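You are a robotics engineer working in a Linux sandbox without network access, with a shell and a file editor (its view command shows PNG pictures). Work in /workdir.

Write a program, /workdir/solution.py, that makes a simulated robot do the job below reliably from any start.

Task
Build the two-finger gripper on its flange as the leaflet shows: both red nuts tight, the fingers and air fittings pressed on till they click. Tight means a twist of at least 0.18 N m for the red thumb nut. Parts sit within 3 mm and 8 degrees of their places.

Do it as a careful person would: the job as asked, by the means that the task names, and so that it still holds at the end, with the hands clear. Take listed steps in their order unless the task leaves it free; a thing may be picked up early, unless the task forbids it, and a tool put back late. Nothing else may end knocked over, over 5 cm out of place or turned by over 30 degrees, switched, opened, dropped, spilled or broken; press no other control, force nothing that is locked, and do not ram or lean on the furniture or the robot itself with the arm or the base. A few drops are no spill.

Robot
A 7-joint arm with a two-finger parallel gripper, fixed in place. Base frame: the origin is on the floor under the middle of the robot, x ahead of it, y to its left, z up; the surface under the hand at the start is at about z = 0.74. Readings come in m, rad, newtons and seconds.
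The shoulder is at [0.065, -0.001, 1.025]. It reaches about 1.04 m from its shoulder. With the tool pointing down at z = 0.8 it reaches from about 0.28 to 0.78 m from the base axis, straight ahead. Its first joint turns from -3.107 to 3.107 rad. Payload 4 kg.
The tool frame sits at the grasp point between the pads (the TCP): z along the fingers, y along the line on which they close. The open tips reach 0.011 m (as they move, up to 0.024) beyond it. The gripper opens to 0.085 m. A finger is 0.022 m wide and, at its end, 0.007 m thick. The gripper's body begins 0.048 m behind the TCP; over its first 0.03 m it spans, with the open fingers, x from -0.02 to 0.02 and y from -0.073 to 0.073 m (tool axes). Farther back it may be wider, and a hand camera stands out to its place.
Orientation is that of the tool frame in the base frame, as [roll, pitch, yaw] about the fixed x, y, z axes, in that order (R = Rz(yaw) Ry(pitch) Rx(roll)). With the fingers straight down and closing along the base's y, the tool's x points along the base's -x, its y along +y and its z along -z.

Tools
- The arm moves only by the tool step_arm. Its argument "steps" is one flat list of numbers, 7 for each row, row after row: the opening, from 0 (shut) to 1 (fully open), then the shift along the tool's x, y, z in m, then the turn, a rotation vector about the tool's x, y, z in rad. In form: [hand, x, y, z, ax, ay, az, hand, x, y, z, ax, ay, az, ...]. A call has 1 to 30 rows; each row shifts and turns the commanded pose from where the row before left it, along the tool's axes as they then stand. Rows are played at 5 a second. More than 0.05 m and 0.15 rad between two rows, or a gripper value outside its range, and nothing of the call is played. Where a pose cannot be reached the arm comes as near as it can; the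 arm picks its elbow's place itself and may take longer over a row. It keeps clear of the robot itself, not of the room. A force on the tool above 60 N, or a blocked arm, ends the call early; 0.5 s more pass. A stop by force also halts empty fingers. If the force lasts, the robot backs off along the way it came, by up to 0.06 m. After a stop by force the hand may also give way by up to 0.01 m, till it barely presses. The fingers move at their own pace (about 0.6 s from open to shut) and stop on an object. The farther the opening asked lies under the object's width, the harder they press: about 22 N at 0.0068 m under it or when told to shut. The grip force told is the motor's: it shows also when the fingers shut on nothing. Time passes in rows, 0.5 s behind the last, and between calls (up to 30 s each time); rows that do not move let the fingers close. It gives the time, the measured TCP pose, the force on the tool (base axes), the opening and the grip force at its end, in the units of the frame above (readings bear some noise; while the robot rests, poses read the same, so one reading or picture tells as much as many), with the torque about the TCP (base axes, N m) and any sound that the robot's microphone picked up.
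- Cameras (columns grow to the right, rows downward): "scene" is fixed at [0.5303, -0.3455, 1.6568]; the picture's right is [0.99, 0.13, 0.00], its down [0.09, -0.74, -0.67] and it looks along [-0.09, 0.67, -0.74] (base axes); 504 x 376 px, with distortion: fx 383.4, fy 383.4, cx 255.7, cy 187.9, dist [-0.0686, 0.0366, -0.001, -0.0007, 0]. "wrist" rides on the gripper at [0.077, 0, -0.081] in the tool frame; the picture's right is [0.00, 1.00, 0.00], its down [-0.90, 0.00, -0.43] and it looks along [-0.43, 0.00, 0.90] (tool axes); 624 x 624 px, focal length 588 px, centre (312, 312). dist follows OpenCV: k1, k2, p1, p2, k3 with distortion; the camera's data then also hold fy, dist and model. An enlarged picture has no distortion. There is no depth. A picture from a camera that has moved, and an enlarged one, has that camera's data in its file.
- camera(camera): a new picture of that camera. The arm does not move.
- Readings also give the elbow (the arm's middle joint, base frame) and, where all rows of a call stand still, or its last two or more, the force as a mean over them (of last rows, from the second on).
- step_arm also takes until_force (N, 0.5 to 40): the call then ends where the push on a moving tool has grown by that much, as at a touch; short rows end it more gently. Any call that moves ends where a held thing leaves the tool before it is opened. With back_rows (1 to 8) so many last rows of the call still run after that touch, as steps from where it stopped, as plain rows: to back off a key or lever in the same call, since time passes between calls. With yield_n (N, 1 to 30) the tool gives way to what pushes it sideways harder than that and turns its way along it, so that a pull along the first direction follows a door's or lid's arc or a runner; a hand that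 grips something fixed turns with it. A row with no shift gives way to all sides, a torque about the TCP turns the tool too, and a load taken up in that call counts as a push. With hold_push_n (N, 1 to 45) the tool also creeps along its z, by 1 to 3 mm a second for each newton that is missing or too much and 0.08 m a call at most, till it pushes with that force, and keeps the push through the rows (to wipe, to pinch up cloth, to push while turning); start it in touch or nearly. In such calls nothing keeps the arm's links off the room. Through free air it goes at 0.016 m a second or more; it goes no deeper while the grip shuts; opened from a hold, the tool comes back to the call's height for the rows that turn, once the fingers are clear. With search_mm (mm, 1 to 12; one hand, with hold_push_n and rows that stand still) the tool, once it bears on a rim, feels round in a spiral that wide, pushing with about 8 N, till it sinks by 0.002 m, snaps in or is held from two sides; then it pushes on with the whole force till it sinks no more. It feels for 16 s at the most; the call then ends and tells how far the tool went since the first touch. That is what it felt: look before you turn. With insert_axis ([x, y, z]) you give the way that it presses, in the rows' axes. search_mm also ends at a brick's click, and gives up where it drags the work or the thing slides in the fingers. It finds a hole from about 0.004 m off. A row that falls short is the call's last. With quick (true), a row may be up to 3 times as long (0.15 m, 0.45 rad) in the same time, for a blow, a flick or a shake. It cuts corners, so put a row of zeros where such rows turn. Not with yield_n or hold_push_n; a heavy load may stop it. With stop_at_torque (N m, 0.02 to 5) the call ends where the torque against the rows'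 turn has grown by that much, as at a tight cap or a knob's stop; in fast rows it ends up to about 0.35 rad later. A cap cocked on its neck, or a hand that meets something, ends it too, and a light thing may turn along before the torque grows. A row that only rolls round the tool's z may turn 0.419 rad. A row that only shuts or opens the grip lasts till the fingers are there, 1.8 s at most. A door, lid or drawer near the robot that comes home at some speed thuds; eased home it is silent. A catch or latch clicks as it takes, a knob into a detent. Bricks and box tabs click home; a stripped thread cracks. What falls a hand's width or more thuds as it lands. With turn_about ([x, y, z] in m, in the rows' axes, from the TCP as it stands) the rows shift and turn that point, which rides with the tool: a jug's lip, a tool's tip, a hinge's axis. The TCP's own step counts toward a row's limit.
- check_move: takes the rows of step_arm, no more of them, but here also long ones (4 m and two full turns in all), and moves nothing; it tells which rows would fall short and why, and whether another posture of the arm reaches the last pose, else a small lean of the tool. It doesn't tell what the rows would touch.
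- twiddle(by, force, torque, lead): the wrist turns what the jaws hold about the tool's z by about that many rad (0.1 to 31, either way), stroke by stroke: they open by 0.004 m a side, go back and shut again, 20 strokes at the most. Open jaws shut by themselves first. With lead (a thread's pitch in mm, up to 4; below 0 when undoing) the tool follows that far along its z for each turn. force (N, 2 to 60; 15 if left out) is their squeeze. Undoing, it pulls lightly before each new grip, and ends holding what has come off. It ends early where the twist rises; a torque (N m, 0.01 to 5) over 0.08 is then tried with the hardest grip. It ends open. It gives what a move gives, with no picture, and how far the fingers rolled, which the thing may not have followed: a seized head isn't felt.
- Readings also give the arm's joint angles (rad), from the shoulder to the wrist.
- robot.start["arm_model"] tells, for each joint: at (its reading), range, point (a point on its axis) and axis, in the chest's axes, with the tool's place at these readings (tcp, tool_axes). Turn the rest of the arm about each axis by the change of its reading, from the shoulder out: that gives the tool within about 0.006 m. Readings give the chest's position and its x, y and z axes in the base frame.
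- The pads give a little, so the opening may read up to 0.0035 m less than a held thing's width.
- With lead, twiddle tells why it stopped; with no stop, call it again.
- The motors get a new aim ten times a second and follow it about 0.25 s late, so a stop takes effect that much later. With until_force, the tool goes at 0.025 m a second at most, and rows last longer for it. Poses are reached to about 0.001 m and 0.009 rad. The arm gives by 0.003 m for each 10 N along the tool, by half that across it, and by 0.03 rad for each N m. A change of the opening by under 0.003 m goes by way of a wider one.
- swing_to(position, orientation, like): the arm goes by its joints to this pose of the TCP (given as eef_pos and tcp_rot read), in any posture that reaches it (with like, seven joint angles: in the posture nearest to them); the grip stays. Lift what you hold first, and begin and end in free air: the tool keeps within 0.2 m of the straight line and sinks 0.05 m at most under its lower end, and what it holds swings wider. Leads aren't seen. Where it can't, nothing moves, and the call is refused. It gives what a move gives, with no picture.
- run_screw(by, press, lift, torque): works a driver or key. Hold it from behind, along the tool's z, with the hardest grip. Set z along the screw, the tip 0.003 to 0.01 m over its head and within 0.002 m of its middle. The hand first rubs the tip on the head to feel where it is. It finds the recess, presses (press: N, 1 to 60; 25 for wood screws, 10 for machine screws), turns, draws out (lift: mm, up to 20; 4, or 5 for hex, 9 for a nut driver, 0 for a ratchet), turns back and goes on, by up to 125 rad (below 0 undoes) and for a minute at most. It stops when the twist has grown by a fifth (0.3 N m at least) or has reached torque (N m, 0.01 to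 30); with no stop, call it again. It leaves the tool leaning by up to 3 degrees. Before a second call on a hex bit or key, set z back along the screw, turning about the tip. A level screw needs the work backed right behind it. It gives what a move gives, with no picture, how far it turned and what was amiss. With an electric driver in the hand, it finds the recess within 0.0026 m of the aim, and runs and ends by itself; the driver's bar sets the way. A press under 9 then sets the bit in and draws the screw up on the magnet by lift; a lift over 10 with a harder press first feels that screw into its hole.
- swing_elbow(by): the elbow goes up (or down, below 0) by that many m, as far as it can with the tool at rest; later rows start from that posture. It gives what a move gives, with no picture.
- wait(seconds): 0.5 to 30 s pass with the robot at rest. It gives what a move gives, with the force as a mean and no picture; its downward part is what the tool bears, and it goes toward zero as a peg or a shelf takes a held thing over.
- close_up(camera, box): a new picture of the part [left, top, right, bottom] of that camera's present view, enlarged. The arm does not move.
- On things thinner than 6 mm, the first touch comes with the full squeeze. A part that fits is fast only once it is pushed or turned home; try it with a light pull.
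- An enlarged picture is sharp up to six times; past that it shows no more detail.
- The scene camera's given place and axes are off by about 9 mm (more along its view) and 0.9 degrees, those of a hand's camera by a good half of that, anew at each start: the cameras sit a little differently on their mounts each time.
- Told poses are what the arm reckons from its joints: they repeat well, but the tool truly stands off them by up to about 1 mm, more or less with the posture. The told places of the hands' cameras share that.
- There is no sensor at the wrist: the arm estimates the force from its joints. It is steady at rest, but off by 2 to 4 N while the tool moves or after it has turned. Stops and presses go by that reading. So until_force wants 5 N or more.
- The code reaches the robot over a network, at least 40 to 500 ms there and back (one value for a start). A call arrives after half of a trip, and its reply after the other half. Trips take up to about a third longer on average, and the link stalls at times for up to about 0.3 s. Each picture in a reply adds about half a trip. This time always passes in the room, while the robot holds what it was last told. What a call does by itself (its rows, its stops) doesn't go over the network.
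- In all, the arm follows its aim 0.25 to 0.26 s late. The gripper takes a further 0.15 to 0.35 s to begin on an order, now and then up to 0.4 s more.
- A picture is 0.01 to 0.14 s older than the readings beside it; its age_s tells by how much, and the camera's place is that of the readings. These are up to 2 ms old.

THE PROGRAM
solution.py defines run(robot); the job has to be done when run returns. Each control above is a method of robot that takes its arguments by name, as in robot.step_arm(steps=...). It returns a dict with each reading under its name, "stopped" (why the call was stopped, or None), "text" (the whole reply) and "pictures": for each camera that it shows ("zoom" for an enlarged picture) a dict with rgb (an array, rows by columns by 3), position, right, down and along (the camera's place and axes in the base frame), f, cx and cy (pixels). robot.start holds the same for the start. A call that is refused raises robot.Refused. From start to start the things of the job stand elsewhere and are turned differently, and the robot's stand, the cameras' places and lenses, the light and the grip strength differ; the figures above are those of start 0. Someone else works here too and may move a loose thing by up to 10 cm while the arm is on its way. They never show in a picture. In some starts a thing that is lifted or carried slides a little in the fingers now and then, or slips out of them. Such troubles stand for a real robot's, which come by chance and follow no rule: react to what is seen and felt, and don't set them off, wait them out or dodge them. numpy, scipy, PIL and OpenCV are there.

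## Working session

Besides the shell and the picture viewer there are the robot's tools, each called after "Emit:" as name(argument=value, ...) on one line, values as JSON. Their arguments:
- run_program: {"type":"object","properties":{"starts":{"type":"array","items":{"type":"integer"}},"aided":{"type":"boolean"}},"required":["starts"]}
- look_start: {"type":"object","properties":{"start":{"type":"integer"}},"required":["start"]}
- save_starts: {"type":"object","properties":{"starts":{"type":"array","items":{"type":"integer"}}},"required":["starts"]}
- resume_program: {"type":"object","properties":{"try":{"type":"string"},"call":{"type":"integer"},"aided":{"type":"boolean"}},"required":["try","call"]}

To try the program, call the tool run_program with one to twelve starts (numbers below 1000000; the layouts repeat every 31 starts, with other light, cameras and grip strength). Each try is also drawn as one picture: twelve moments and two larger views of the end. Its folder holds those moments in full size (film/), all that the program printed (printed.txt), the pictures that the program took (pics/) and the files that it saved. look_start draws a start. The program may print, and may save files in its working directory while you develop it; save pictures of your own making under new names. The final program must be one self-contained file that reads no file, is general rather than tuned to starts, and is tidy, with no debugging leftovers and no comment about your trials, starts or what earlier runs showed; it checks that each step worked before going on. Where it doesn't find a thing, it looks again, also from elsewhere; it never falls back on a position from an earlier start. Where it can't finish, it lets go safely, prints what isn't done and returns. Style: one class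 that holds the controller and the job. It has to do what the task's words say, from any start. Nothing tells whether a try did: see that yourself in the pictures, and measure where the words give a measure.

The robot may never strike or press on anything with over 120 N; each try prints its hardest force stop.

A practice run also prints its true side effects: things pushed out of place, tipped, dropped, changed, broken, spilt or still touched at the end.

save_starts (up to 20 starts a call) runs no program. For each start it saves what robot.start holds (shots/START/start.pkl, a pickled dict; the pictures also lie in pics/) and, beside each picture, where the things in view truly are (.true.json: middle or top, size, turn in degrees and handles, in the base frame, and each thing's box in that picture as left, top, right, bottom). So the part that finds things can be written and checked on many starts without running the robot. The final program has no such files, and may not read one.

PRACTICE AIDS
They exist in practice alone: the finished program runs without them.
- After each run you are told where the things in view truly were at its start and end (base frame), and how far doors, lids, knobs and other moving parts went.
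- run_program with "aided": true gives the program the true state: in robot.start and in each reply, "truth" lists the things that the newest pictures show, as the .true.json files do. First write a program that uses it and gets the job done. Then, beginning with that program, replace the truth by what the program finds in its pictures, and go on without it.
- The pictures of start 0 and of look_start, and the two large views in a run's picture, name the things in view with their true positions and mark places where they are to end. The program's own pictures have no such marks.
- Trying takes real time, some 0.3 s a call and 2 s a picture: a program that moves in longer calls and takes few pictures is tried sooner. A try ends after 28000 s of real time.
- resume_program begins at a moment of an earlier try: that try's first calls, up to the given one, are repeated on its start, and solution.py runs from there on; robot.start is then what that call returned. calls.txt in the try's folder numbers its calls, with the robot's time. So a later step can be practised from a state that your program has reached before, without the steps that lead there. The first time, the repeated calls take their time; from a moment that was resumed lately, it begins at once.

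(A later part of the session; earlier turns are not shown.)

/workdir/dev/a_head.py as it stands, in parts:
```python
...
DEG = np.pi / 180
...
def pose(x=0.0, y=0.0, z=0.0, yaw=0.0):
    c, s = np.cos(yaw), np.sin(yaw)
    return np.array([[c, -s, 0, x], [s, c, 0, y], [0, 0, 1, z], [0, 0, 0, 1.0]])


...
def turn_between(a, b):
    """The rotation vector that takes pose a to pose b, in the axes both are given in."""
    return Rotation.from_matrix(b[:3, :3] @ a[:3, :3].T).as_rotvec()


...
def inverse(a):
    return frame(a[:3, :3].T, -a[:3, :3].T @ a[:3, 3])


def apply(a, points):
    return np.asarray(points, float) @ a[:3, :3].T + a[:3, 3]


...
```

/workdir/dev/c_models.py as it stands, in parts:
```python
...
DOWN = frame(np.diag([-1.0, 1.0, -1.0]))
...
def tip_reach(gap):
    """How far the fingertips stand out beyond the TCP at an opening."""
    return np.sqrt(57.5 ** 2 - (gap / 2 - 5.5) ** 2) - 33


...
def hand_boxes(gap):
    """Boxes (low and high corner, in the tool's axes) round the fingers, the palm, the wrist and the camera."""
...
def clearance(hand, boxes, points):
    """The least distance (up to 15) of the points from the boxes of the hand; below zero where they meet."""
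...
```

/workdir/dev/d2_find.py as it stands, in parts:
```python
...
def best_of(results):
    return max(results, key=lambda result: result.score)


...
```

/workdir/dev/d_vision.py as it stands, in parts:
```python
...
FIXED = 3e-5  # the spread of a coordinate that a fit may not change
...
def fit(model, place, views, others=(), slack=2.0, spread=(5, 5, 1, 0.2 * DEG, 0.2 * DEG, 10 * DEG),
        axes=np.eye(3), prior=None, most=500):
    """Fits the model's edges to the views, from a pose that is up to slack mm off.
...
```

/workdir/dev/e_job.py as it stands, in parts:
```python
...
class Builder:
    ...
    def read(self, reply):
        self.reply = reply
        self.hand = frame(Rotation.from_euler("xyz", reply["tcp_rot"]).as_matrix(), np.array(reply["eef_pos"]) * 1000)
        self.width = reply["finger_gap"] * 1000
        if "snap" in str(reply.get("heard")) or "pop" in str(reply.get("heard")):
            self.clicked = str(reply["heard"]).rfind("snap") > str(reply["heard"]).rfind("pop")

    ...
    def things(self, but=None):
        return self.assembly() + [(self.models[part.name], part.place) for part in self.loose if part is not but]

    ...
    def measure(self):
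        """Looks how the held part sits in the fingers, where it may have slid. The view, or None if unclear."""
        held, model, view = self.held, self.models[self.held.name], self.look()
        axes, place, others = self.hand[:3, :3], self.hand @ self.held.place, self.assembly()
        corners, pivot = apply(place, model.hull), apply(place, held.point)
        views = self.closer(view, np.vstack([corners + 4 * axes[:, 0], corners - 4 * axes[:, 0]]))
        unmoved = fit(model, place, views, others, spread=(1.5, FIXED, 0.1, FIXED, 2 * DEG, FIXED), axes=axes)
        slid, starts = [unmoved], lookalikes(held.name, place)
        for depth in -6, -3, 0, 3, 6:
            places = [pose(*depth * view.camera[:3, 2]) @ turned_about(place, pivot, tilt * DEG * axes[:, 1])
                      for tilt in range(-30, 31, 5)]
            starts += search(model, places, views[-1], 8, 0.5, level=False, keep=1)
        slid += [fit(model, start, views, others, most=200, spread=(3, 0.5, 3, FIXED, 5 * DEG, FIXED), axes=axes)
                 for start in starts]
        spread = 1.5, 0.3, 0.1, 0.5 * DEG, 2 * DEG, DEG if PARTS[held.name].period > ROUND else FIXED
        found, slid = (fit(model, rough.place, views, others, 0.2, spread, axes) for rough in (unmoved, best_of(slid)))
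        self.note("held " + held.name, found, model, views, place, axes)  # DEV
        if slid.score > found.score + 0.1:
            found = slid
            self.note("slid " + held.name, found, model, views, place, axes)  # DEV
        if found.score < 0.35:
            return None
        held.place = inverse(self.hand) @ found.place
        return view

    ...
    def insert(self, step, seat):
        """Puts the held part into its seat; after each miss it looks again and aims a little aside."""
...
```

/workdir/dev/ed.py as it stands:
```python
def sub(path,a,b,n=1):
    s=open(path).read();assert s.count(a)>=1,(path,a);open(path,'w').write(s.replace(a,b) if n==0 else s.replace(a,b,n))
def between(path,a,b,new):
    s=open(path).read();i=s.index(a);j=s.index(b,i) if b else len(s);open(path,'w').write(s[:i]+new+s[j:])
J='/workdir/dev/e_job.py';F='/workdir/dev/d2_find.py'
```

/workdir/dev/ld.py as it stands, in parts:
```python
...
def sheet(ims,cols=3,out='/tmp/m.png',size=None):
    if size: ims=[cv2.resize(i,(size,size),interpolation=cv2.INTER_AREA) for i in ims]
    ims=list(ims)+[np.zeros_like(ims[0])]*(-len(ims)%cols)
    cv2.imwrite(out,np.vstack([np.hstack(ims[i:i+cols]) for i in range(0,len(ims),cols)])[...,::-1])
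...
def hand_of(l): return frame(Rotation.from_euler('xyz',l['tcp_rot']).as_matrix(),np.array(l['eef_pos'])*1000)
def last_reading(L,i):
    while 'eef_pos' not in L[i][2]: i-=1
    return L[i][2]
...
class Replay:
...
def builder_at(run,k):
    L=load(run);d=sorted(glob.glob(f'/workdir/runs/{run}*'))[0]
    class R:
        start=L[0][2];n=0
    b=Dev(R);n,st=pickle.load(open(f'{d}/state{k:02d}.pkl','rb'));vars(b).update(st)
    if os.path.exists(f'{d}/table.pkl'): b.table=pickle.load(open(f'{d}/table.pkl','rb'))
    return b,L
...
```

```bash
cd /workdir/dev; cat d2_find.py; cat build.sh
```

```text
# ---------------------------------------------------------- finding things

HUES = {"red": (-20, 11), "orange": (11, 29), "brass": (29, 62), "green": (85, 175), "blue": (195, 245)}
ROUND = 15  # the period, in degrees, that is given to a round part
CELL = 2.0
CHART_CORNER = np.array([-540.0, -320.0])


def brush(size):
    return cv2.getStructuringElement(cv2.MORPH_ELLIPSE, (int(size) | 1, int(size) | 1))


def morph(mask, how, size):
    return cv2.morphologyEx(mask.astype("u1"), how, brush(size)) > 0


def spanned(mask):
    """The convex hull of the biggest patch of a mask."""
    labels = ndimage.label(mask)[0]
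    rim = cv2.convexHull(cv2.findNonZero((labels == np.bincount(labels[mask], minlength=1).argmax()).astype("u1")))
    return cv2.fillConvexPoly(np.zeros(mask.shape, "u1"), rim, 1) > 0


def shades(view):
    """Masks of each colour (the table counts as white), of the table, of what has sharp edges, and of the fingers."""
    if "shades" not in view.cache:
        image, soft = blurred(view, 1.2), blurred(view, 3.0)
        pixels = image[::4, ::4].reshape(-1, 3)
        white = np.median(pixels[pixels.min(1) > 0.7 * np.percentile(pixels.min(1), 90)], 0)
        hue, saturation, value = cv2.split(cv2.cvtColor(image / white, cv2.COLOR_RGB2HSV))
        hue, vivid = (hue + 60) % 360 - 60, (saturation > 0.22) & (value > 0.3)
        masks = {name: vivid & (low <= hue) & (hue < high) for name, (low, high) in HUES.items()}
        masks.update(black=~vivid & (value < 0.38), steel=~vivid & (value > 0.33), grey=~vivid & (value < 0.7))
        masks["table"] = spanned(morph(~masks["grey"], cv2.MORPH_OPEN, 9))
        masks["sharp"] = np.abs(image - soft).max(2) > 2.5 + 0.012 * soft.max(2)
        masks["busy"] = morph(morph(masks["sharp"], cv2.MORPH_DILATE, 3), cv2.MORPH_CLOSE, 27)
        coarse = np.stack(np.meshgrid(np.arange(0, hue.shape[1], 4), np.arange(0, hue.shape[0], 4)), -1)
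        hit = np.zeros(coarse.shape[:2], bool)
        for body, at in view.fingers:
            hit |= cast(body, at, view.camera[:3, 3], rays_of(view, coarse).reshape(-1, 3))[1].reshape(hit.shape) != ""
        masks["fingers"] = cv2.resize(morph(hit, cv2.MORPH_DILATE, 7).astype("u1"), hue.shape[::-1]) > 0
        view.cache["shades"] = masks
    return view.cache["shades"]


def lookup(mask, pixels):
    column, row = np.moveaxis(np.clip(pixels + 0.5, 0, np.array(mask.shape[::-1]) - 1).astype(int), -1, 0)
    return mask[row, column]


def shows(view, points):
    pixels = project(view, points)
    return within(view, pixels) & ~lookup(shades(view)["fingers"], pixels)


def spot_flange(view):
    """Where a dark oblong of the flange's size lies on light ground: how clearly, and its rough pose."""
    x, y = np.mgrid[-400:1000:4.0, -900:900:4.0]
    pixels = project(view, np.stack([x, y, np.full_like(x, TABLE + 16)], -1))
    grey, shown = sample(view.rgb, pixels).mean(2), within(view, pixels)
    light = np.where(shown, np.clip(4 * grey / np.percentile(grey[shown], 85) - 2, 0, 1), 0.5).astype("f4")
    u, v = np.mgrid[-35:36, -35:36] * 4.0
    found = []
    for yaw in np.arange(0, 180, 4) * DEG:
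        along, across = u * np.cos(yaw) + v * np.sin(yaw), v * np.cos(yaw) - u * np.sin(yaw)
        outside = np.maximum(np.abs(along) - 100, np.abs(across) - 56)
        inner, ring = outside < -4, (outside > 10) & (outside < 30)
        contrast = cv2.filter2D(light, -1, ring / ring.sum() - inner / inner.sum())
        found.append((contrast.max(), x.flat[contrast.argmax()], y.flat[contrast.argmax()], yaw))
    contrast, x, y, yaw = max(found)
    faces_robot = np.sin(azimuth((x, y)) - yaw) > 0
    return contrast, pose(x, y, TABLE + 16, yaw if faces_robot else yaw - np.pi) @ pose(y=10)


def chart(views, base):
    """A map of the table round the flange: for each cell, the share of the views with each shade there."""
    x, y = np.mgrid[CHART_CORNER[0]:700:CELL, CHART_CORNER[1]:380:CELL]
    cells = apply(base, np.stack([x, y, np.full_like(x, TABLE + 10 - base[2, 3])], -1))
    seen, sums = np.zeros(x.shape), {}
    for view in views:
        pixels, shown, masks = project(view, cells), shows(view, cells), dict(shades(view))
        masks["steel"] = morph(masks["steel"], cv2.MORPH_ERODE, 13) & masks["busy"]
        seen += shown
        for name, mask in masks.items():
            sums[name] = sums.get(name, 0) + (shown & lookup(mask, pixels))
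    shares = {name: (total / np.maximum(seen, 1)).astype("f4") for name, total in sums.items()}
    top = spanned(morph((seen > 0) & (shares["grey"] < 0.5), cv2.MORPH_OPEN, 10 / CELL)) & (seen > 0)
    return Record(cells=cells, top=top, base=base, behind=y > 0, shares={name: shares[name] * top for name in shares})


def footprints(table, things, margin):
    """The cells of the chart that lie within margin of the things."""
    mask = np.zeros(table.top.shape, "u1")
    for model, place in things:
        corners = (apply(inverse(table.base) @ place, model.hull)[:, :2] - CHART_CORNER) / CELL
        cv2.fillConvexPoly(mask, cv2.convexHull(np.round(corners[:, ::-1]).astype("i4")), 1)
    return morph(mask, cv2.MORPH_DILATE, 2 * margin / CELL)


def taken(table, known):
    """The cells where something other than bare table or a known thing shows."""
    return ((table.shares["busy"] > 0.4) | (table.shares["black"] > 0.5)) & ~footprints(table, known, 12)


def bulky(table, known):
    """The cells of unknown things that are bigger than any part."""
    return morph(morph(taken(table, known), cv2.MORPH_CLOSE, 14 / CELL), cv2.MORPH_OPEN, 50 / CELL)


def furniture(table, known):
    """Points on the bulky things behind the work: the leaflet, which leans back, and the valves."""
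    big = morph(bulky(table, known) & table.behind, cv2.MORPH_OPEN, 40 / CELL)
    joined = cv2.morphologyEx(big.astype("u1"), cv2.MORPH_CLOSE, np.ones((45, 1))) & table.top
    labels, count = ndimage.label(big | joined)
    points = [np.zeros((0, 3))]
    for label in range(1, count + 1):
        rows, columns = np.nonzero(labels == label)
        if np.ptp(rows) * CELL > 300:
            x = np.unique(rows)[20:-20]
            foot = np.polyfit(x, [columns[rows == r].min() for r in x], 1)
            x, z = (a.ravel() for a in np.mgrid[rows.min():rows.max():4, 0:270:8.0])
            corner = np.c_[x, np.polyval(foot, x) + z * np.tan(30 * DEG) / CELL] * CELL + CHART_CORNER
            points.append(apply(table.base, np.c_[corner, z + TABLE - table.base[2, 3]]))
        else:
            cells = table.cells[::4, ::4][morph(labels == label, cv2.MORPH_DILATE, 80 / CELL)[::4, ::4]]
            points += [cells + z * UP for z in range(0, 130, 20)]
    return np.vstack(points)


def colour_match(model, place, view, others=()):
    """How well the view has the model's colours inside its outline, and has them not just outside."""
    corners, eye = project(view, apply(place, model.hull)), view.camera[:3, 3]
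    low, high = corners.min(0), corners.max(0)
    pixels = np.stack(np.meshgrid(*np.linspace(low - (high - low) / 6, high + (high - low) / 6, 36).T), -1)
    rays = rays_of(view, pixels).reshape(-1, 3)
    distance, colour = (a.reshape(36, 36) for a in cast(model, place, eye, rays))
    usable = within(view, pixels) & ~lookup(shades(view)["fingers"], pixels)
    for body, at in others:
        usable &= cast(body, at, eye, rays)[0].reshape(36, 36) >= np.minimum(distance, 1e6) - 1
    inside = ndimage.binary_erosion(colour != "") & usable
    outside = ~ndimage.binary_dilation(colour != "", iterations=2) & usable & lookup(shades(view)["table"], pixels)
    right, spilt = np.zeros((2, 36, 36), bool)
    for name in set(colour[inside]):
        there = lookup(shades(view)[name], pixels)
        right |= there & (colour == name)
        spilt |= there & (name != "steel")
    return (right & inside).sum() / max(inside.sum(), 1) * (1 - (spilt & outside).sum() / max(outside.sum(), 1))


def lying(model, down):
    """The pose in which a model touches z = 0 with one of its directions down and its middle over the origin."""
    turned = frame(Rotation.align_vectors([-UP], [down])[0].as_matrix())
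    return pose(*-apply(turned, model.middle)[:2], -apply(turned, model.hull)[:, 2].min()) @ turned


def distinct(downs, period):
    """The directions, less those that are near an earlier one once the part's symmetry is allowed for."""
    kept = np.zeros((0, 3))
    for down in downs:
        if all((kept @ apply(pose(yaw=yaw * DEG), down) < 0.95).all() for yaw in range(0, 360, period)):
            kept = np.vstack([kept, down])
    return kept


def is_reversible(model):
    """Whether a part is the same upside down."""
    flipped = turned_about(pose(), model.middle, (np.pi, 0, 0))
    return (colour_at(model, model.inner) == colour_at(model, apply(flipped, model.inner))).mean() > 0.95


def resting_poses(model, period):
    """The ways in which a part can come to lie on level ground. The first is upright."""
    weight, faces = model.inner.mean(0), ConvexHull(model.hull).equations
    heights = -faces[:, :3] @ weight - faces[:, 3]
    feet = weight + heights[:, None] * faces[:, :3]
    steady = ((feet @ faces[:, :3].T + faces[:, 3]).max(1) < 0.02) & (heights < 2.5 * heights.min())
    steady &= faces[:, 2] < (0.9 if is_reversible(model) else 2)
    downs = [-UP, *faces[steady, :3][np.argsort(heights[steady])]]
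    if period == ROUND:
        downs = [np.array([np.hypot(x, y), 0, z]) for x, y, z in downs]
    return [lying(model, down) for down in distinct(downs, period)]


def all_round(spot, rest, period, step):
    """A resting pose on the spot, at every turn that makes a difference."""
    return [pose(*spot, yaw * DEG) @ rest for yaw in range(0, period if abs(rest[2, 2]) > 0.99 else 360, step)]


def on_table(model, place):
    return raised(place, TABLE - apply(place, model.hull)[:, 2].min())


def best_of(results):
    return max(results, key=lambda result: result.score)


def likeliest(results, bias=lambda result: 1):
    """Of the fits that score about as well as the best, the one that accounts for the most edges."""
    best = best_of(results)
    return max((result for result in results if result.score > max(0.55, best.score - 0.2)), default=best,
               key=lambda result: (result.score - 0.45) * result.count * bias(result))


def overlap(model, place, others):
    """The share of a thing's material that would lie within the table or the others."""
    points = apply(place, model.inner[:150])
    sunk = points[:, 2] < TABLE - 1
    for body, at in others:
        if np.linalg.norm(apply(at, body.middle) - points.mean(0)) < body.radius + model.radius:
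            sunk |= colour_at(body, apply(inverse(at), points)) != ""
    return sunk.mean()


def recognise(model, places, views, reach, others=(), propped=False):
    """The best fit, by edges and colours, of a thing that lies within reach of one of the poses.

    The height and tilt of a propped thing are not known; else they are those of the poses.
    """
    middle, corners = apply(places[0], model.middle), apply(places[0], model.hull)
    views = sorted((view for view in views if shows(view, middle)), key=lambda view: np.linalg.norm(
        project(view, middle) - view.centre) - 600 * shows(view, corners).mean())[:3]
    spread = (4, 4, 5, 12 * DEG, 12 * DEG, 8 * DEG) if propped else (4, 4, 0.05, 0.05 * DEG, 0.05 * DEG, 6 * DEG)
    found = [Record(place=places[0], score=0.0)]
    grain, keep = max(1, model.radius / 30), max(3, min(12, len(places) // 40))
    for place in search(model, places, views[0], reach, grain, others, keep=keep) if views else []:
        result = fit(model, place, views, others, max(2 + 2 * propped, model.radius / 12), spread, most=150)
        result.score *= np.mean([colour_match(model, result.place, view, others) for view in views])
        result.score *= max(shows(view, apply(result.place, model.hull)).mean() for view in views) ** 0.5
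        result.score *= min(1, result.count / 40) * np.clip(1.2 - 2 * overlap(model, result.place, others), 0, 1)
        found.append(result)
    return likeliest(found) if propped else best_of(found)


def likely_spots(table, colours, radius, known, most):
    """The points of the chart with a patch of the colours and about the radius, alone or against a bulky thing."""
    share = sum(table.shares[name] for name in colours) * ~footprints(table, known, 5)
    size, big, spots = radius / 3 / CELL, bulky(table, known) & (radius < 50), []
    for patches in share, share * ~big:
        heat = cv2.GaussianBlur(patches, (0, 0), size) - 0.9 * cv2.GaussianBlur(patches, (0, 0), 2.5 * size)
        peaks = (heat == ndimage.maximum_filter(heat, int(4 * size) | 1)) & (heat > 0.02)
        peaks &= ~morph(big, cv2.MORPH_ERODE, 14 / CELL)
        spots += [spot for spot in table.cells[peaks][np.argsort(-heat[peaks])][:most]
                  if all(np.linalg.norm(spot - other) > 5 for other in spots)]
    return spots


def outlines(view, things):
    """The mask of the pixels where the view shows edges of the things."""
    mask = np.zeros(view.rgb.shape[:2], bool)
    for model, place in things:
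        edges = apply(place, seen_edges(model, place, view, most=1500)[0])
        mask[tuple(np.round(project(view, edges)).astype(int).T[::-1])] = True
    return mask


def odd_spots(table, near, views, known, radius):
    """The points over the near cells, best first, where the views have edges that the known things do not explain."""
    grid = table.cells[near] + np.arange(0, 65, 8)[:, None, None] * UP
    total, count = np.zeros((2, *grid.shape[:2]))
    for view in views:
        odd = shades(view)["sharp"] & ~morph(outlines(view, known), cv2.MORPH_DILATE, 9)
        scale = view.f / (view.camera[2, 3] - TABLE)
        density = cv2.GaussianBlur(odd.astype("f4"), (0, 0), scale * min(radius, 20) / 2)
        shown = shows(view, grid)
        total += shown * np.sqrt(lookup(density, project(view, grid)))
        count += shown
    heat = np.zeros((len(grid), *near.shape), "f4")
    heat[:, near] = total / (count + 0.3)
    peaks = ((heat == ndimage.maximum_filter(heat, (11, 15, 15))) & (heat > 0))[:, near]
    return grid[peaks][np.argsort(-heat[:, near][peaks])]
#!/bin/bash
# build.sh [dev tails...]; without tails the DEV lines are stripped
cd /workdir/dev; cat a_head.py b_solid.py c_models.py d_vision.py d2_find.py e_job.py "$@" > ../solution.py
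[ $# = 0 ] && sed -i '/# DEV$/d' ../solution.py
python -m py_compile ../solution.py
```

```bash
cd /workdir/dev; python3 - <<'E'
from ed import *
sub(J,'''        """Looks how the held part sits in the fingers, where it may have slid. The view, or None if unclear."""''',
'''        """Looks how the held part sits in the fingers, where it may slide or roll. The view, or None if unclear."""''')
sub(J,'''        unmoved = fit(model, place, views, others, spread=(1.5, FIXED, 0.1, FIXED, 2 * DEG, FIXED), axes=axes)
''','''        rolls, spread = range(-25, 31, 5) if held.name == "fitting" else [0], (1.5, FIXED, 0.1, FIXED, 2 * DEG, FIXED)
        unmoved = best_of([fit(model, place @ pose(yaw=a * DEG), views, others, 2, spread, axes) for a in rolls])
''')
E
cd /tmp/w; cat > fy2.py <<'E'
import sys;sys.path.insert(0,'/workdir/dev')
from ld import *
for name,n in (('039_start316',352),('039_start316',333),('031_start31',376),('032_start42',781),('032_start45',853),('039_start320',368),('039_start375',365),('039_start375',385),('031_start68',457),('039_start440',413),('032_start32',945)):
    b,L=builder_at(name,13);b.note=lambda *a,**k:None
    b.robot=Replay(L,n-2);b.read(last_reading(L,n))
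    nominal=inverse(pose(0,0,15.5)@pose(0,0,tip_reach(15.5)-5)@DOWN)
    b.held=Record(name='fitting',place=nominal,point=(0,0,15.5),width=15.5)
    t=time.time();v=b.measure()
    e=inverse(nominal)@b.held.place
    print(name,n,bool(v),np.round(apply(e,(0,0,15.5))-(0,0,15.5),2),np.round(turn_between(np.eye(4),e)/DEG,1),round(time.time()-t,1))
E
timeout 500 python3 fy2.py
```

```text
039_start316 352 True [-0.32  0.   -0.47] [  0.   -0.5 -14.2] 1.6
039_start316 333 True [0.4  0.02 0.37] [ 0.2 -0.2  0.1] 1.6
031_start31 376 True [0.57 0.   0.19] [  0.   -0.1 -16.8] 1.5
032_start42 781 True [0.33 0.   0.23] [ 0.3 -0.2 29.2] 1.5
032_start45 853 True [-1.48 -0.03 -0.18] [-0.1 -1.5 28.5] 1.5
039_start320 368 True [ 0.64  0.02 -0.05] [-0.3 -0.2  0.2] 1.7
039_start375 365 True [ 0.06 -0.04 -0.46] [ 0.4 -0.5 -0. ] 1.7
039_start375 385 True [ 0.4  -0.03 -0.48] [ 0.5 -0.2 -0.3] 1.7
031_start68 457 True [0.19 0.02 0.05] [ 0.1 -0.1  0.4] 1.6
039_start440 413 True [-0.16  0.04  0.2 ] [-0.2 -0.1  0.5] 1.7
032_start32 945 True [0.65 0.02 0.3 ] [ 0.4 -0.6 -0.1] 1.7
```

```bash
cd /workdir/dev; ./build.sh z_dev.py; df -h /workdir | tail -1
```

```text
/dev/vda        252G   11G   71G  14% /
```

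Emit:
run_program(starts=[316,31,442,448])

```text
start 316: the program ran to its end; ended at 1188 s after 539 calls; force stops 0; side effects: none; picture: runs/040_start316/film.png
truly, at the start (base frame, m): gripper housing middle [0.257, 0.582, 0.749], turned -156.0 degrees; brass pinion middle [0.362, 0.184, 0.746], turned 121.0 degrees; gripper cover middle [0.603, 0.178, 0.744], turned 117.0 degrees; toothed rack middle [0.18, 0.644, 0.755], turned 36.0 degrees; dowel pin middle [0.356, 0.546, 0.75], turned -82.0 degrees; finger tip middle [0.473, 0.352, 0.749], turned 176.0 degrees; toothed rack middle [0.073, 0.39, 0.755], turned -11.0 degrees; dowel pin middle [0.083, 0.587, 0.75], turned -107.0 degrees; finger tip middle [0.534, 0.298, 0.749], turned 140.0 degrees; jaw sensor middle [0.43, 0.224, 0.757], turned -9.0 degrees; snap-on finger middle [0.316, 0.263, 0.764], turned 56.0 degrees; red thumb nut middle [0.492, 0.258, 0.747], turned -5.0 degrees; air fitting middle [0.006, 0.474, 0.754], turned 113.0 degrees; snap-on finger middle [0.446, 0.168, 0.764], turned 140.0 degrees; red thumb nut middle [0.217, 0.298, 0.747], turned -16.0 degrees; air fitting middle [0.224, 0.416, 0.754], turned 123.0 degrees
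truly, at the end (base frame, m): gripper housing middle [0.356, 0.357, 0.765], turned -45.0 degrees; gripper cover middle [0.366, 0.366, 0.778], turned 135.0 degrees; toothed rack middle [0.381, 0.375, 0.777], turned -45.0 degrees; dowel pin middle [0.395, 0.336, 0.772], turned -92.0 degrees; finger tip middle [0.348, 0.384, 0.83], turned -134.0 degrees; toothed rack middle [0.351, 0.358, 0.777], turned 135.0 degrees; dowel pin middle [0.336, 0.396, 0.772], turned -149.0 degrees; finger tip middle [0.384, 0.348, 0.83], turned 135.0 degrees; jaw sensor middle [0.335, 0.336, 0.779], turned 12.0 degrees; snap-on finger middle [0.39, 0.355, 0.807], turned -45.0 degrees; red thumb nut middle [0.414, 0.317, 0.789], turned -24.0 degrees; air fitting middle [0.359, 0.312, 0.781], turned 75.0 degrees; snap-on finger middle [0.342, 0.377, 0.807], turned 136.0 degrees; red thumb nut middle [0.317, 0.414, 0.789], turned -45.0 degrees; air fitting middle [0.311, 0.36, 0.781], turned 135.0 degrees; parts block middle [0.115, 0.447, 0.747], turned -45.0 degrees
Step 2, pinion: stopped in row 3: the held thing left the tool; the commanded pose is now the measured one
Step 4, rack: it is not where it was seen
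Step 13, tip: the fingers met something on their way down
END t 1187.9 calls 539 built 16

start 31: the program ran to its end; ended at 1332 s after 629 calls; force stops 0; side effects: none; picture: runs/040_start31/film.png
truly, at the start (base frame, m): gripper housing middle [0.35, 0.61, 0.749], turned -160.0 degrees; brass pinion middle [0.401, 0.318, 0.746], turned -93.0 degrees; gripper cover middle [0.857, 0.272, 0.744], turned -10.0 degrees; toothed rack middle [0.572, 0.198, 0.755], turned -81.0 degrees; dowel pin middle [0.526, 0.474, 0.75], turned 74.0 degrees; finger tip middle [0.338, 0.337, 0.749], turned -126.0 degrees; toothed rack middle [0.359, 0.443, 0.755], turned -89.0 degrees; finger tip middle [0.581, 0.119, 0.749], turned -127.0 degrees; jaw sensor middle [0.517, 0.581, 0.757], turned -27.0 degrees; snap-on finger middle [0.379, 0.261, 0.764], turned -121.0 degrees; red thumb nut middle [0.425, 0.228, 0.747], turned 40.0 degrees; air fitting middle [0.132, 0.515, 0.754], turned -109.0 degrees; snap-on finger middle [0.593, 0.43, 0.764], turned 171.0 degrees; red thumb nut middle [0.627, 0.242, 0.747], turned -171.0 degrees; air fitting middle [0.454, 0.274, 0.754], turned 84.0 degrees; parts block middle [0.256, 0.447, 0.747], turned -45.0 degrees
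truly, at the end (base frame, m): gripper housing middle [0.498, 0.356, 0.765], turned -45.0 degrees; gripper cover middle [0.507, 0.365, 0.778], turned 135.0 degrees; toothed rack middle [0.492, 0.358, 0.777], turned 135.0 degrees; dowel pin middle [0.477, 0.395, 0.772], turned -74.0 degrees; finger tip middle [0.526, 0.348, 0.83], turned -135.0 degrees; toothed rack middle [0.523, 0.374, 0.777], turned -45.0 degrees; dowel pin middle [0.537, 0.336, 0.772], turned -34.0 degrees; finger tip middle [0.489, 0.383, 0.83], turned -135.0 degrees; jaw sensor middle [0.477, 0.336, 0.779], turned -32.0 degrees; snap-on finger middle [0.532, 0.354, 0.807], turned -45.0 degrees; red thumb nut middle [0.459, 0.414, 0.789], turned 27.0 degrees; air fitting middle [0.501, 0.312, 0.781], turned -165.0 degrees; snap-on finger middle [0.483, 0.377, 0.807], turned 135.0 degrees; red thumb nut middle [0.555, 0.317, 0.789], turned 161.0 degrees; air fitting middle [0.453, 0.359, 0.78], turned 135.0 degrees; parts block middle [0.256, 0.447, 0.747], turned -45.0 degrees
Step 1, housing: stopped in row 18: the held thing left the tool; the commanded pose is now the measured one
Step 6, dowel: it was not found
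Step 7, cover: stopped in row 7: the held thing left the tool; the commanded pose is now the measured one
Step 14, fitting: it has slid too far in the fingers
END t 1331.7 calls 629 built 16

start 442: the program ran to its end; ended at 964 s after 390 calls; force stops 0; side effects: none; picture: runs/040_start442/film.png
truly, at the start (base frame, m): gripper housing middle [0.249, 0.627, 0.749], turned -123.0 degrees; brass pinion middle [0.459, 0.127, 0.746], turned -169.0 degrees; gripper cover middle [0.735, 0.272, 0.744], turned 37.0 degrees; toothed rack middle [0.505, 0.438, 0.755], turned 178.0 degrees; dowel pin middle [0.244, 0.345, 0.75], turned -139.0 degrees; finger tip middle [0.641, 0.401, 0.749], turned 96.0 degrees; toothed rack middle [0.456, 0.529, 0.755], turned 22.0 degrees; dowel pin middle [0.27, 0.376, 0.75], turned 125.0 degrees; finger tip middle [0.288, 0.324, 0.749], turned -68.0 degrees; jaw sensor middle [0.334, 0.511, 0.757], turned -32.0 degrees; snap-on finger middle [0.43, 0.236, 0.764], turned 176.0 degrees; red thumb nut middle [0.567, 0.224, 0.747], turned -178.0 degrees; air fitting middle [0.186, 0.375, 0.754], turned -128.0 degrees; snap-on finger middle [0.586, 0.476, 0.764], turned 61.0 degrees; red thumb nut middle [0.611, 0.063, 0.747], turned -52.0 degrees; air fitting middle [0.338, 0.273, 0.754], turned 5.0 degrees
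truly, at the end (base frame, m): gripper housing middle [0.391, 0.392, 0.765], turned -45.0 degrees; gripper cover middle [0.401, 0.401, 0.778], turned 135.0 degrees; toothed rack middle [0.385, 0.394, 0.777], turned 135.0 degrees; dowel pin middle [0.43, 0.372, 0.772], turned -149.0 degrees; finger tip middle [0.383, 0.42, 0.83], turned 45.0 degrees; toothed rack middle [0.417, 0.409, 0.777], turned -45.0 degrees; dowel pin middle [0.371, 0.431, 0.772], turned 121.0 degrees; finger tip middle [0.419, 0.383, 0.83], turned -45.0 degrees; jaw sensor middle [0.37, 0.371, 0.779], turned -33.0 degrees; snap-on finger middle [0.376, 0.414, 0.807], turned 135.0 degrees; red thumb nut middle [0.449, 0.353, 0.789], turned -175.0 degrees; air fitting middle [0.394, 0.347, 0.781], turned -165.0 degrees; snap-on finger middle [0.426, 0.39, 0.807], turned -45.0 degrees; red thumb nut middle [0.353, 0.449, 0.789], turned -36.0 degrees; air fitting middle [0.346, 0.395, 0.781], turned 15.0 degrees; parts block middle [0.15, 0.482, 0.747], turned -45.0 degrees
END t 964.2 calls 390 built 16

start 448: the program ran to its end; ended at 1040 s after 450 calls; force stops 0; side effects: none; picture: runs/040_start448/film.png
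truly, at the start (base frame, m): gripper housing middle [0.282, 0.666, 0.749], turned 53.0 degrees; brass pinion middle [0.365, 0.283, 0.746], turned 24.0 degrees; gripper cover middle [0.624, 0.286, 0.744], turned -29.0 degrees; toothed rack middle [0.444, 0.531, 0.755], turned 124.0 degrees; dowel pin middle [0.029, 0.563, 0.75], turned 88.0 degrees; finger tip middle [0.573, 0.133, 0.749], turned 33.0 degrees; toothed rack middle [0.28, 0.514, 0.755], turned -23.0 degrees; dowel pin middle [0.128, 0.584, 0.75], turned -71.0 degrees; finger tip middle [0.422, 0.21, 0.749], turned -33.0 degrees; jaw sensor middle [0.477, 0.483, 0.757], turned -178.0 degrees; snap-on finger middle [0.513, 0.177, 0.764], turned -99.0 degrees; red thumb nut middle [0.554, 0.007, 0.747], turned -127.0 degrees; air fitting middle [0.131, 0.392, 0.754], turned 36.0 degrees; snap-on finger middle [0.354, 0.216, 0.764], turned -122.0 degrees; red thumb nut middle [0.481, 0.274, 0.747], turned 98.0 degrees; air fitting middle [0.155, 0.602, 0.754], turned -150.0 degrees
truly, at the end (base frame, m): gripper housing middle [0.392, 0.391, 0.765], turned -45.0 degrees; gripper cover middle [0.402, 0.401, 0.778], turned -45.0 degrees; toothed rack middle [0.418, 0.409, 0.777], turned -45.0 degrees; dowel pin middle [0.372, 0.431, 0.772], turned 47.0 degrees; finger tip middle [0.421, 0.383, 0.83], turned 46.0 degrees; toothed rack middle [0.386, 0.393, 0.777], turned 135.0 degrees; dowel pin middle [0.431, 0.371, 0.772], turned -102.0 degrees; finger tip middle [0.384, 0.42, 0.83], turned -44.0 degrees; jaw sensor middle [0.371, 0.37, 0.779], turned -173.0 degrees; snap-on finger middle [0.427, 0.389, 0.807], turned -44.0 degrees; red thumb nut middle [0.449, 0.353, 0.789], turned -120.0 degrees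; air fitting middle [0.395, 0.347, 0.781], turned 15.0 degrees; snap-on finger middle [0.377, 0.413, 0.807], turned 135.0 degrees; red thumb nut middle [0.353, 0.449, 0.789], turned 85.0 degrees; air fitting middle [0.347, 0.395, 0.781], turned -165.0 degrees; parts block middle [0.15, 0.482, 0.747], turned -45.0 degrees
miss rack 11.7; miss rack 11.3; Step 13, tip: the fingers did not close on it
END t 1039.6 calls 450 built 16
```

```bash
cd /workdir/runs; grep -n -B8 -A14 "RECOVER" 040_start316/dev.txt | cut -c1-230 | sed -n 45,90p; echo; grep -n -B6 -A8 "RECOVER" 040_start448/dev.txt | cut -c1-250
```

```text
65-#231 PLAN dowel t 371.7 at [356. 545. 740.] up 1.00 cost 0.0/15.0 gap 20 pt (0, 0, 15.5) lean 0/0 roll -5/5 
66-#234 guess dowel[0.94, 0.95, 0.52, 0.94]: score 0.95 n 213 d [ 0.07  0.4  -0.  ] [-0.  0. -2.]
67-#235 loose dowel[(0.97,612),(0.97,604),(0.97,612)]: score 0.97 n 612 d [ 0.05  0.34 -0.01] [-0.  0.  3.]
--
167-#399 built finger: score 0.38 n 1032 d [2.1  0.27 0.01] [ 0.  -0.  -0.2]
168-#399 built finger: score 0.32 n 1064 d [3.72 0.26 0.01] [ 0.  -0.  -0.2]
169-#401 INSERT tip aside [0. 0.] height -0.07 clicked False shift [-1.14  0.48] off [ 0.02 -0.35] F [-1.7, -1.2, 6.9]
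170-#405 base: score 0.94 n 580 d [ 0.23  0.   -0.07] [ 0.  -0.  -0.2]
171-#406 built tip: score 0.99 n 392 d [0.23 0.1  0.33] [ 0.  -0.2  0.1]
172-#406 PLAN tip t 999.8 at [472. 352. 740.] up 1.00 cost 17.2/17.3 gap 25 pt (0, 0, 11) lean 0/0 roll 50/-3 
173-#409 guess tip[1.0, 1.0, 0.65, 0.84, 0.68, 1.0]: score 1.00 n 129 d [ 0.21  0.36 -0.  ] [ -0.   -0.  -90.3]
174-#410 loose tip[(1.0,392),(1.0,392),(0.67,394),(1.0,392)]: score 1.00 n 392 d [0.21 0.39 0.04] [-0.   0.  -0.1]
175:#412 RECOVER
176-#445 SURVEY 1 cpu 6 block(114,447)0.93 tip(472,352)1.0 sensor(429,224)0.86 fitting(224,416)0.8 fitting(5,473)0.78
177-#445 PLAN tip t 1051.8 at [472. 352. 740.] up 1.00 cost 17.4/17.5 gap 25 pt (0, 0, 11) lean 0/0 roll -40/-3 
178-#448 guess tip[1.0, 1.0, 0.63, 0.83, 0.67, 1.0]: score 1.00 n 129 d [0.18 0.14 0.  ] [ 0.   0.  -0.4]
179-#449 loose tip[(1.0,392),(1.0,392),(0.66,394),(1.0,392)]: score 1.00 n 392 d [0.23 0.12 0.11] [ 0.   0.  -0.4]
180-#452 picked gap 20.5 force 26.5
181-#457 held tip: score 0.79 n 392 d [ 0.98 -0.03  0.79] [-0.  -0.1 -0.5]
182-#457 base: score 0.95 n 505 d [-0.32  0.04  0.16] [0. 0. 0.]
183-#458 built finger: score 0.79 n 754 d [-0.22  0.35  0.06] [ 0.  -0.1 -0.1]
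184-#458 built finger: score 0.32 n 796 d [-4.6   0.28 -0.02] [ 0.   0.1 -0.1]
185-#458 built finger: score 0.38 n 786 d [-2.88  0.3  -0.02] [ 0.   0.1 -0.1]
186-#458 built finger: score 0.78 n 754 d [-0.23  0.35  0.05] [ 0.  -0.1 -0.1]
187-#458 built finger: score 0.78 n 754 d [-0.23  0.35  0.05] [ 0.  -0.1 -0.1]
188-#458 built finger: score 0.79 n 754 d [-0.23  0.35  0.05] [ 0.  -0.1 -0.1]
189-#458 built finger: score 0.79 n 754 d [-0.22  0.35  0.05] [ 0.  -0.1 -0.1]
--
235-#532 base: score 0.97 n 549 d [-0.01  0.03 -0.05] [-0. -0. -0.]
236-#533 built tip: score 1.00 n 438 d [-0.06 -0.01  0.7 ] [-0.4 -0.  -0.2]
237-#533 base: score 0.97 n 528 d [-0.03  0.02 -0.03] [-0.  -0.  -0.1]
238-#534 built fitting: score 0.92 n 644 d [-0.07  0.52 -0.03] [-0.3 -0.2 -0.2]
239-#534 base: score 0.96 n 556 d [ 0.03 -0.04 -0.04] [-0. -0. -0.]
240-#535 built fitting: score 0.97 n 466 d [-0.24  0.21  0.98] [-0.2 -0.3  0.1]
241-#535 base: score 0.97 n 542 d [-0.02  0.02  0.  ] [-0. -0. -0.]
242-#536 built sensor: score 0.94 n 444 d [ 0.17  0.21 -0.85] [-0.5  0.2  0. ]
243:#536 RECOVER

140-#311 INSERT tip aside [0. 0.] height 0.13 clicked False shift [-0.13  0.92] off [ 0.12 -0.43] F [-1.4, -0.9, 6.5]
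141-#315 base: score 0.90 n 560 d [0.24 0.15 0.04] [ 0. -0. -0.]
142-#316 built tip: score 0.99 n 392 d [0.51 0.22 0.41] [-0.2 -0.   0.5]
143-#316 PLAN tip t 850.9 at [421. 210. 740.] up 1.00 cost 0.1/0.3 gap 30 pt (0, 0, 11) lean 0/1 roll 30/-3 
144-#319 guess tip[1.0, 1.0, 0.6, 0.83, 0.71, 1.0]: score 1.00 n 129 d [ 0.05  0.35 -0.01] [-0.  -0.   0.7]
145-#320 loose tip[(1.0,392),(1.0,392),(0.61,394),(1.0,392)]: score 1.00 n 392 d [0.14 0.36 0.07] [ 0.  -0.   0.6]
146:#323 RECOVER
147-#356 SURVEY 1 cpu 5 block(150,482)0.93 tip(472,267)1.0 sensor(477,483)0.92 fitting(155,602)0.81 fitting(131,392)0.77
148-#356 PLAN tip t 904.4 at [472. 267. 740.] up 1.00 cost 0.2/0.3 gap 30 pt (0, 0, 11) lean 0/1 roll 36/-3 
149-#359 guess tip[1.0, 1.0, 0.6, 0.81, 0.71, 1.0]: score 1.00 n 130 d [-0.21 -0.07 -0.01] [ 0.   0.  -0.2]
150-#360 loose tip[(1.0,394),(1.0,394),(0.62,394),(1.0,394)]: score 1.00 n 394 d [-0.13 -0.02  0.09] [ 0.  -0.  -0.2]
151-#363 picked gap 19.9 force 25.0
152-#368 held tip: score 0.96 n 274 d [-0.08  0.04 -0.18] [ 0.2 -0.1  0.7]
153-#368 base: score 0.97 n 478 d [-0.22 -0.32 -0.13] [ 0. -0.  0.]
154-#369 built finger: score 0.82 n 856 d [-0.05  0.34  0.05] [-0.7  0.  -0.2]
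--
201-#444 base: score 0.95 n 504 d [-0.    0.    0.01] [-0. -0. -0.]
202-#445 built fitting: score 0.95 n 644 d [-0.04  0.1   0.28] [-0.3 -0.   0. ]
203-#445 base: score 0.95 n 528 d [ 0.   -0.01  0.01] [ 0. -0.  0.]
204-#446 built fitting: score 0.98 n 470 d [-0.09 -0.02  1.39] [-0.3 -0.2  0. ]
205-#446 base: score 0.95 n 500 d [-0.01  0.    0.02] [ 0. -0.  0.]
206-#447 built sensor: score 0.94 n 458 d [ 0.03 -0.05 -0.4 ] [-0.3  0.3  0. ]
207:#447 RECOVER
```

```bash
cd /tmp/w; cat > c1.py <<'E'
import sys;sys.path.insert(0,'/workdir/dev')
from ld import *
b,L=builder_at('040_start316',12)
for i in range(407,415):
    n,kw,r=L[i]
    if 'eef_pos' in r: print(i,n,{k:v for k,v in kw.items() if k!='steps'},len(kw.get('steps',[]))//7,r['eef_pos'],r['tcp_rot'],r['finger_gap'],r['ft_force'],r['ft_torque'],r['stopped'],r.get('heard'))
h=hand_of(L[412][2])
for gap in (25,):
    B=hand_boxes(gap)
    for m,at in b.things():
        c=clearance(h,B,apply(at,m.dots))
        if c<15: print([k for k,v in b.models.items() if v is m],np.round(at[:3,3]),round(c,1),[round(clearance(h,B[k:k+1],apply(at,m.dots)),1) for k in range(len(B))])
sheet([L[409][2]['pictures']['wrist']['rgb'],L[448][2]['pictures']['wrist']['rgb']],2)
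E
python3 c1.py
```

```text
407 step_arm {} 3 [0.383, 0.3483, 0.9076] [-3.135, -0.007, 0.789] 0.085 [1.0, 0.9, -0.8] [0.03, 0.09, -0.18] None None
408 step_arm {} 9 [0.473, 0.3522, 0.8303] [3.14, -0.002, 1.506] 0.085 [0.8, -0.2, 0.2] [0.26, 0.05, -0.15] None None
411 step_arm {} 4 [0.472, 0.352, 0.8001] [-3.142, 0.0, 1.504] 0.0252 [1.2, 0.6, -0.1] [0.08, 0.08, -0.1] None None
412 step_arm {'until_force': 10} 8 [0.4722, 0.3512, 0.7799] [-3.14, 0.002, 1.504] 0.0256 [-0.7, -1.5, 1.3] [0.16, 0.1, 0.04] stopped in row 8: the force on the tool changed by as much as was asked; the commanded pose now lies on the row's line, as far along as the tool got None
413 step_arm {} 1 [0.4721, 0.3523, 0.7795] [-3.14, 0.0, 1.504] 0.0317 [-0.2, -1.0, 0.4] [0.09, 0.0, -0.05] None None
414 step_arm {} 8 [0.4727, 0.352, 0.8397] [-3.14, 0.0, 1.504] 0.0317 [-0.1, -0.6, -0.6] [0.06, 0.0, 0.0] None None
['flange'] [366. 366. 757.] 1.3 [np.float64(14.7), 15.0, 15.0, 15.0, np.float64(1.3), np.float64(5.4), np.float64(9.7), np.float64(14.2), 15.0, 15.0, 15.0]
['housing'] [366. 366. 757.] 9.7 [15.0, 15.0, 15.0, 15.0, np.float64(11.6), np.float64(11.0), np.float64(9.7), 15.0, 15.0, 15.0, 15.0]
['cover'] [366. 366. 775.] 9.3 [15.0, 15.0, 15.0, 15.0, np.float64(11.5), np.float64(11.6), np.float64(9.3), np.float64(13.7), 15.0, 15.0, 15.0]
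['nut'] [413. 317. 782.] 5.6 [15.0, 15.0, 15.0, 15.0, 15.0, 15.0, 15.0, np.float64(5.6), 15.0, 15.0, 15.0]
['finger'] [384. 349. 783.] 7.6 [15.0, 15.0, 15.0, 15.0, 15.0, 15.0, 15.0, 15.0, np.float64(7.6), 15.0, 15.0]
['tip'] [384. 348. 821.] 4.9 [15.0, 15.0, 15.0, 15.0, 15.0, 15.0, 15.0, 15.0, np.float64(4.9), 15.0, 15.0]
['tip'] [472. 352. 740.] 2.4 [np.float64(2.4), np.float64(3.6), np.float64(7.9), 15.0, np.float64(2.6), np.float64(3.6), np.float64(7.9), 15.0, 15.0, 15.0, 15.0]
```

View /tmp/m.png

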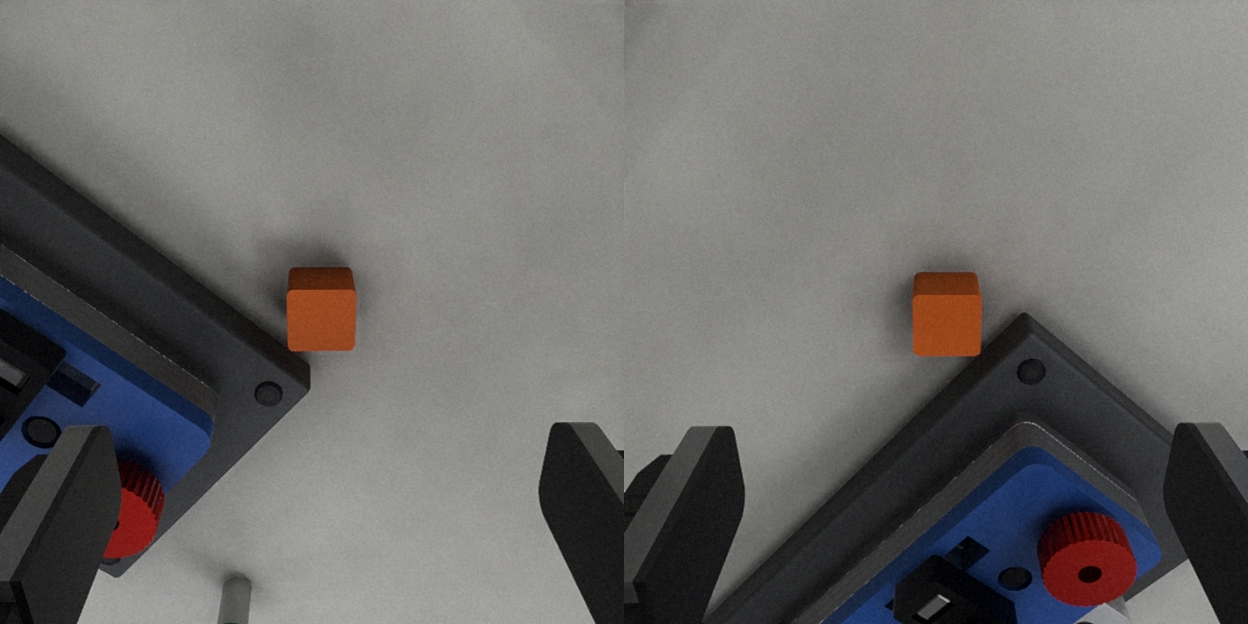

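```bash
cd /workdir/runs; grep -h "heard" 039*/dev.txt 040*/dev.txt | sed -E 's/.*heard (.*) stop .*/\1/' | sort | uniq -c; for r in 039_start316 040_start442 040_start448 039_start320; do echo $r; grep -n "heard\|INSERT fi" $r/dev.txt | cut -c1-170; done
```

```text
     35 None
      4 pop
     64 snap
039_start316
76:#197   t 496.3 heard None stop the twist at the wrist rose to the torque asked for gap 38.5 at [413. 317. 810.] F [-0.7, -0.8, 0.0]
86:#222   t 702.6 heard None stop the twist at the wrist rose to the torque asked for gap 38.5 at [317. 414. 810.] F [-1.2, -0.1, -0.8]
105:#247   t 739.3 heard snap stop None gap 15.8 at [384. 348. 829.] F [-1.7, -0.5, 4.9]
106:#247 INSERT finger aside [0. 0.] height -0.77 clicked True shift [-0.03  0.43] off [-0.1   0.15] F [-1.7, -0.5, 4.9]
118:#271   t 774.2 heard snap stop None gap 15.8 at [348. 385. 829.] F [-0.9, -0.8, 3.6]
119:#271 INSERT finger aside [0. 0.] height -0.96 clicked True shift [0.3  0.67] off [0.24 0.46] F [-0.9, -0.8, 3.6]
158:#335   t 870.1 heard snap stop stopped in row 14: the force on the tool changed by as much as was asked; the commanded pose now lies on the row's line, as far along a
159:#335 INSERT fitting aside [0. 0.] height -0.21 clicked True shift [0. 0.] off [0.3  0.32] F [0.3, 0.8, 0.0]
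160:#336   t 871.3 heard pop stop None gap 20.9 at [359. 311. 800.] F [-0.4, 0.2, 0.4]
169:#354   t 898.0 heard snap stop None gap 15.5 at [310. 359. 802.] F [-0.6, -0.8, 6.4]
170:#354 INSERT fitting aside [0. 0.] height -0.03 clicked True shift [0. 0.] off [ 0.16 -0.17] F [-0.6, -0.8, 6.4]
171:#355   t 899.7 heard pop stop None gap 20.2 at [310. 359. 802.] F [0.1, 0.6, -0.6]
040_start442
76:#197   t 498.6 heard None stop the twist at the wrist rose to the torque asked for gap 38.5 at [449. 353. 810.] F [-1.3, 1.0, -0.6]
86:#222   t 718.4 heard None stop the twist at the wrist rose to the torque asked for gap 38.5 at [353. 449. 811.] F [-2.3, 2.2, -2.3]
98:#247   t 757.2 heard snap stop None gap 16.1 at [418. 383. 829.] F [-1.9, -1.5, 4.7]
99:#247 INSERT finger aside [0. 0.] height -0.85 clicked True shift [-0.18  0.24] off [-0.05 -0.22] F [-1.9, -1.5, 4.7]
118:#271   t 792.6 heard snap stop None gap 16.1 at [382. 419. 830.] F [-1.3, -1.9, 5.9]
119:#271 INSERT finger aside [0. 0.] height -0.43 clicked True shift [0.06 0.47] off [-0.13 -0.49] F [-1.3, -1.9, 5.9]
162:#330   t 885.0 heard snap stop None gap 16.1 at [394. 347. 801.] F [-1.5, -2.0, 5.7]
163:#330 INSERT fitting aside [0. 0.] height 0.23 clicked True shift [0. 0.] off [0.01 0.04] F [-1.5, -2.0, 5.7]
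172:#349 INSERT fitting aside spiral height 0.98 clicked False shift [0. 0.] off [ 0.4  -0.09] F [-1.1, -2.3, 1.9]
173:#350   t 916.8 heard snap stop stopped in row 2: it sank and bears again, or is held from two sides; the commanded pose is now the measured one gap 16.1 at [346. 395.
174:#350 INSERT fitting aside [0. 0.] height -0.42 clicked True shift [0. 0.] off [-0.06 -0.1 ] F [0.2, 1.1, 3.0]
040_start448
87:#217   t 516.4 heard None stop the twist at the wrist rose to the torque asked for gap 38.4 at [449. 353. 809.] F [0.0, -0.4, 0.4]
97:#242   t 743.5 heard None stop the twist at the wrist rose to the torque asked for gap 38.9 at [353. 449. 811.] F [-1.9, 2.4, 0.8]
109:#267   t 779.0 heard snap stop None gap 16.0 at [420. 382. 828.] F [-1.6, -0.1, 5.9]
110:#267 INSERT finger aside [0. 0.] height -0.57 clicked True shift [0.21 0.27] off [-0.31 -0.33] F [-1.6, -0.1, 5.9]
122:#291   t 814.1 heard snap stop None gap 16.0 at [384. 419. 829.] F [0.6, -0.4, 3.6]
123:#291 INSERT finger aside [0. 0.] height -0.47 clicked True shift [0.44 0.53] off [0.28 0.06] F [0.6, -0.4, 3.6]
164:#390   t 961.8 heard snap stop None gap 16.0 at [395. 347. 801.] F [0.4, 0.1, 3.5]
165:#390 INSERT fitting aside [0. 0.] height 0.16 clicked True shift [0. 0.] off [-0.27 -0.09] F [0.4, 0.1, 3.5]
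174:#410   t 993.6 heard snap stop None gap 16.0 at [347. 395. 802.] F [-0.4, 0.4, 6.3]
175:#410 INSERT fitting aside [0. 0.] height 0.14 clicked True shift [0. 0.] off [-0.11  0.23] F [-0.4, 0.4, 6.3]
039_start320
76:#197   t 529.4 heard None stop the twist at the wrist rose to the torque asked for gap 38.4 at [556. 247. 811.] F [0.3, -0.3, -1.7]
91:#261   t 816.6 heard None stop the twist at the wrist rose to the torque asked for gap 38.4 at [459. 343. 810.] F [-0.3, -3.6, -4.4]
110:#286 INSERT finger aside push 12 height -0.06 clicked False shift [-0.42  0.32] off [-0.24  0.61] F [-1.4, -0.7, 3.7]
111:#287   t 859.9 heard snap stop None gap 16.1 at [526. 277. 830.] F [-2.1, -1.4, 10.2]
112:#287 INSERT finger aside [0. 0.] height -0.96 clicked True shift [-0.42  0.32] off [-0.46  0.26] F [-2.1, -1.4, 10.2]
131:#311   t 900.5 heard snap stop None gap 16.1 at [489. 312. 829.] F [-0.4, 0.3, 3.7]
132:#311 INSERT finger aside [0. 0.] height -1.14 clicked True shift [ 1.61 -0.25] off [0.15 0.25] F [-0.4, 0.3, 3.7]
175:#370 INSERT fitting aside spiral height 7.04 clicked False shift [0. 0.] off [0.1 1.1] F [-0.9, 0.5, -0.2]
176:#371   t 1000.8 heard snap stop stopped in row 2: it sank and bears again, or is held from two sides; the commanded pose is now the measured one gap 16.1 at [501. 241
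177:#371 INSERT fitting aside [0. 0.] height -0.45 clicked True shift [0. 0.] off [-0.17 -0.03] F [-1.3, 0.5, -0.1]
186:#390   t 1031.6 heard snap stop None gap 16.1 at [452. 288. 800.] F [-2.2, -0.8, 4.6]
187:#390 INSERT fitting aside [0. 0.] height -0.22 clicked True shift [0. 0.] off [-0.08  0.34] F [-2.2, -0.8, 4.6]
```

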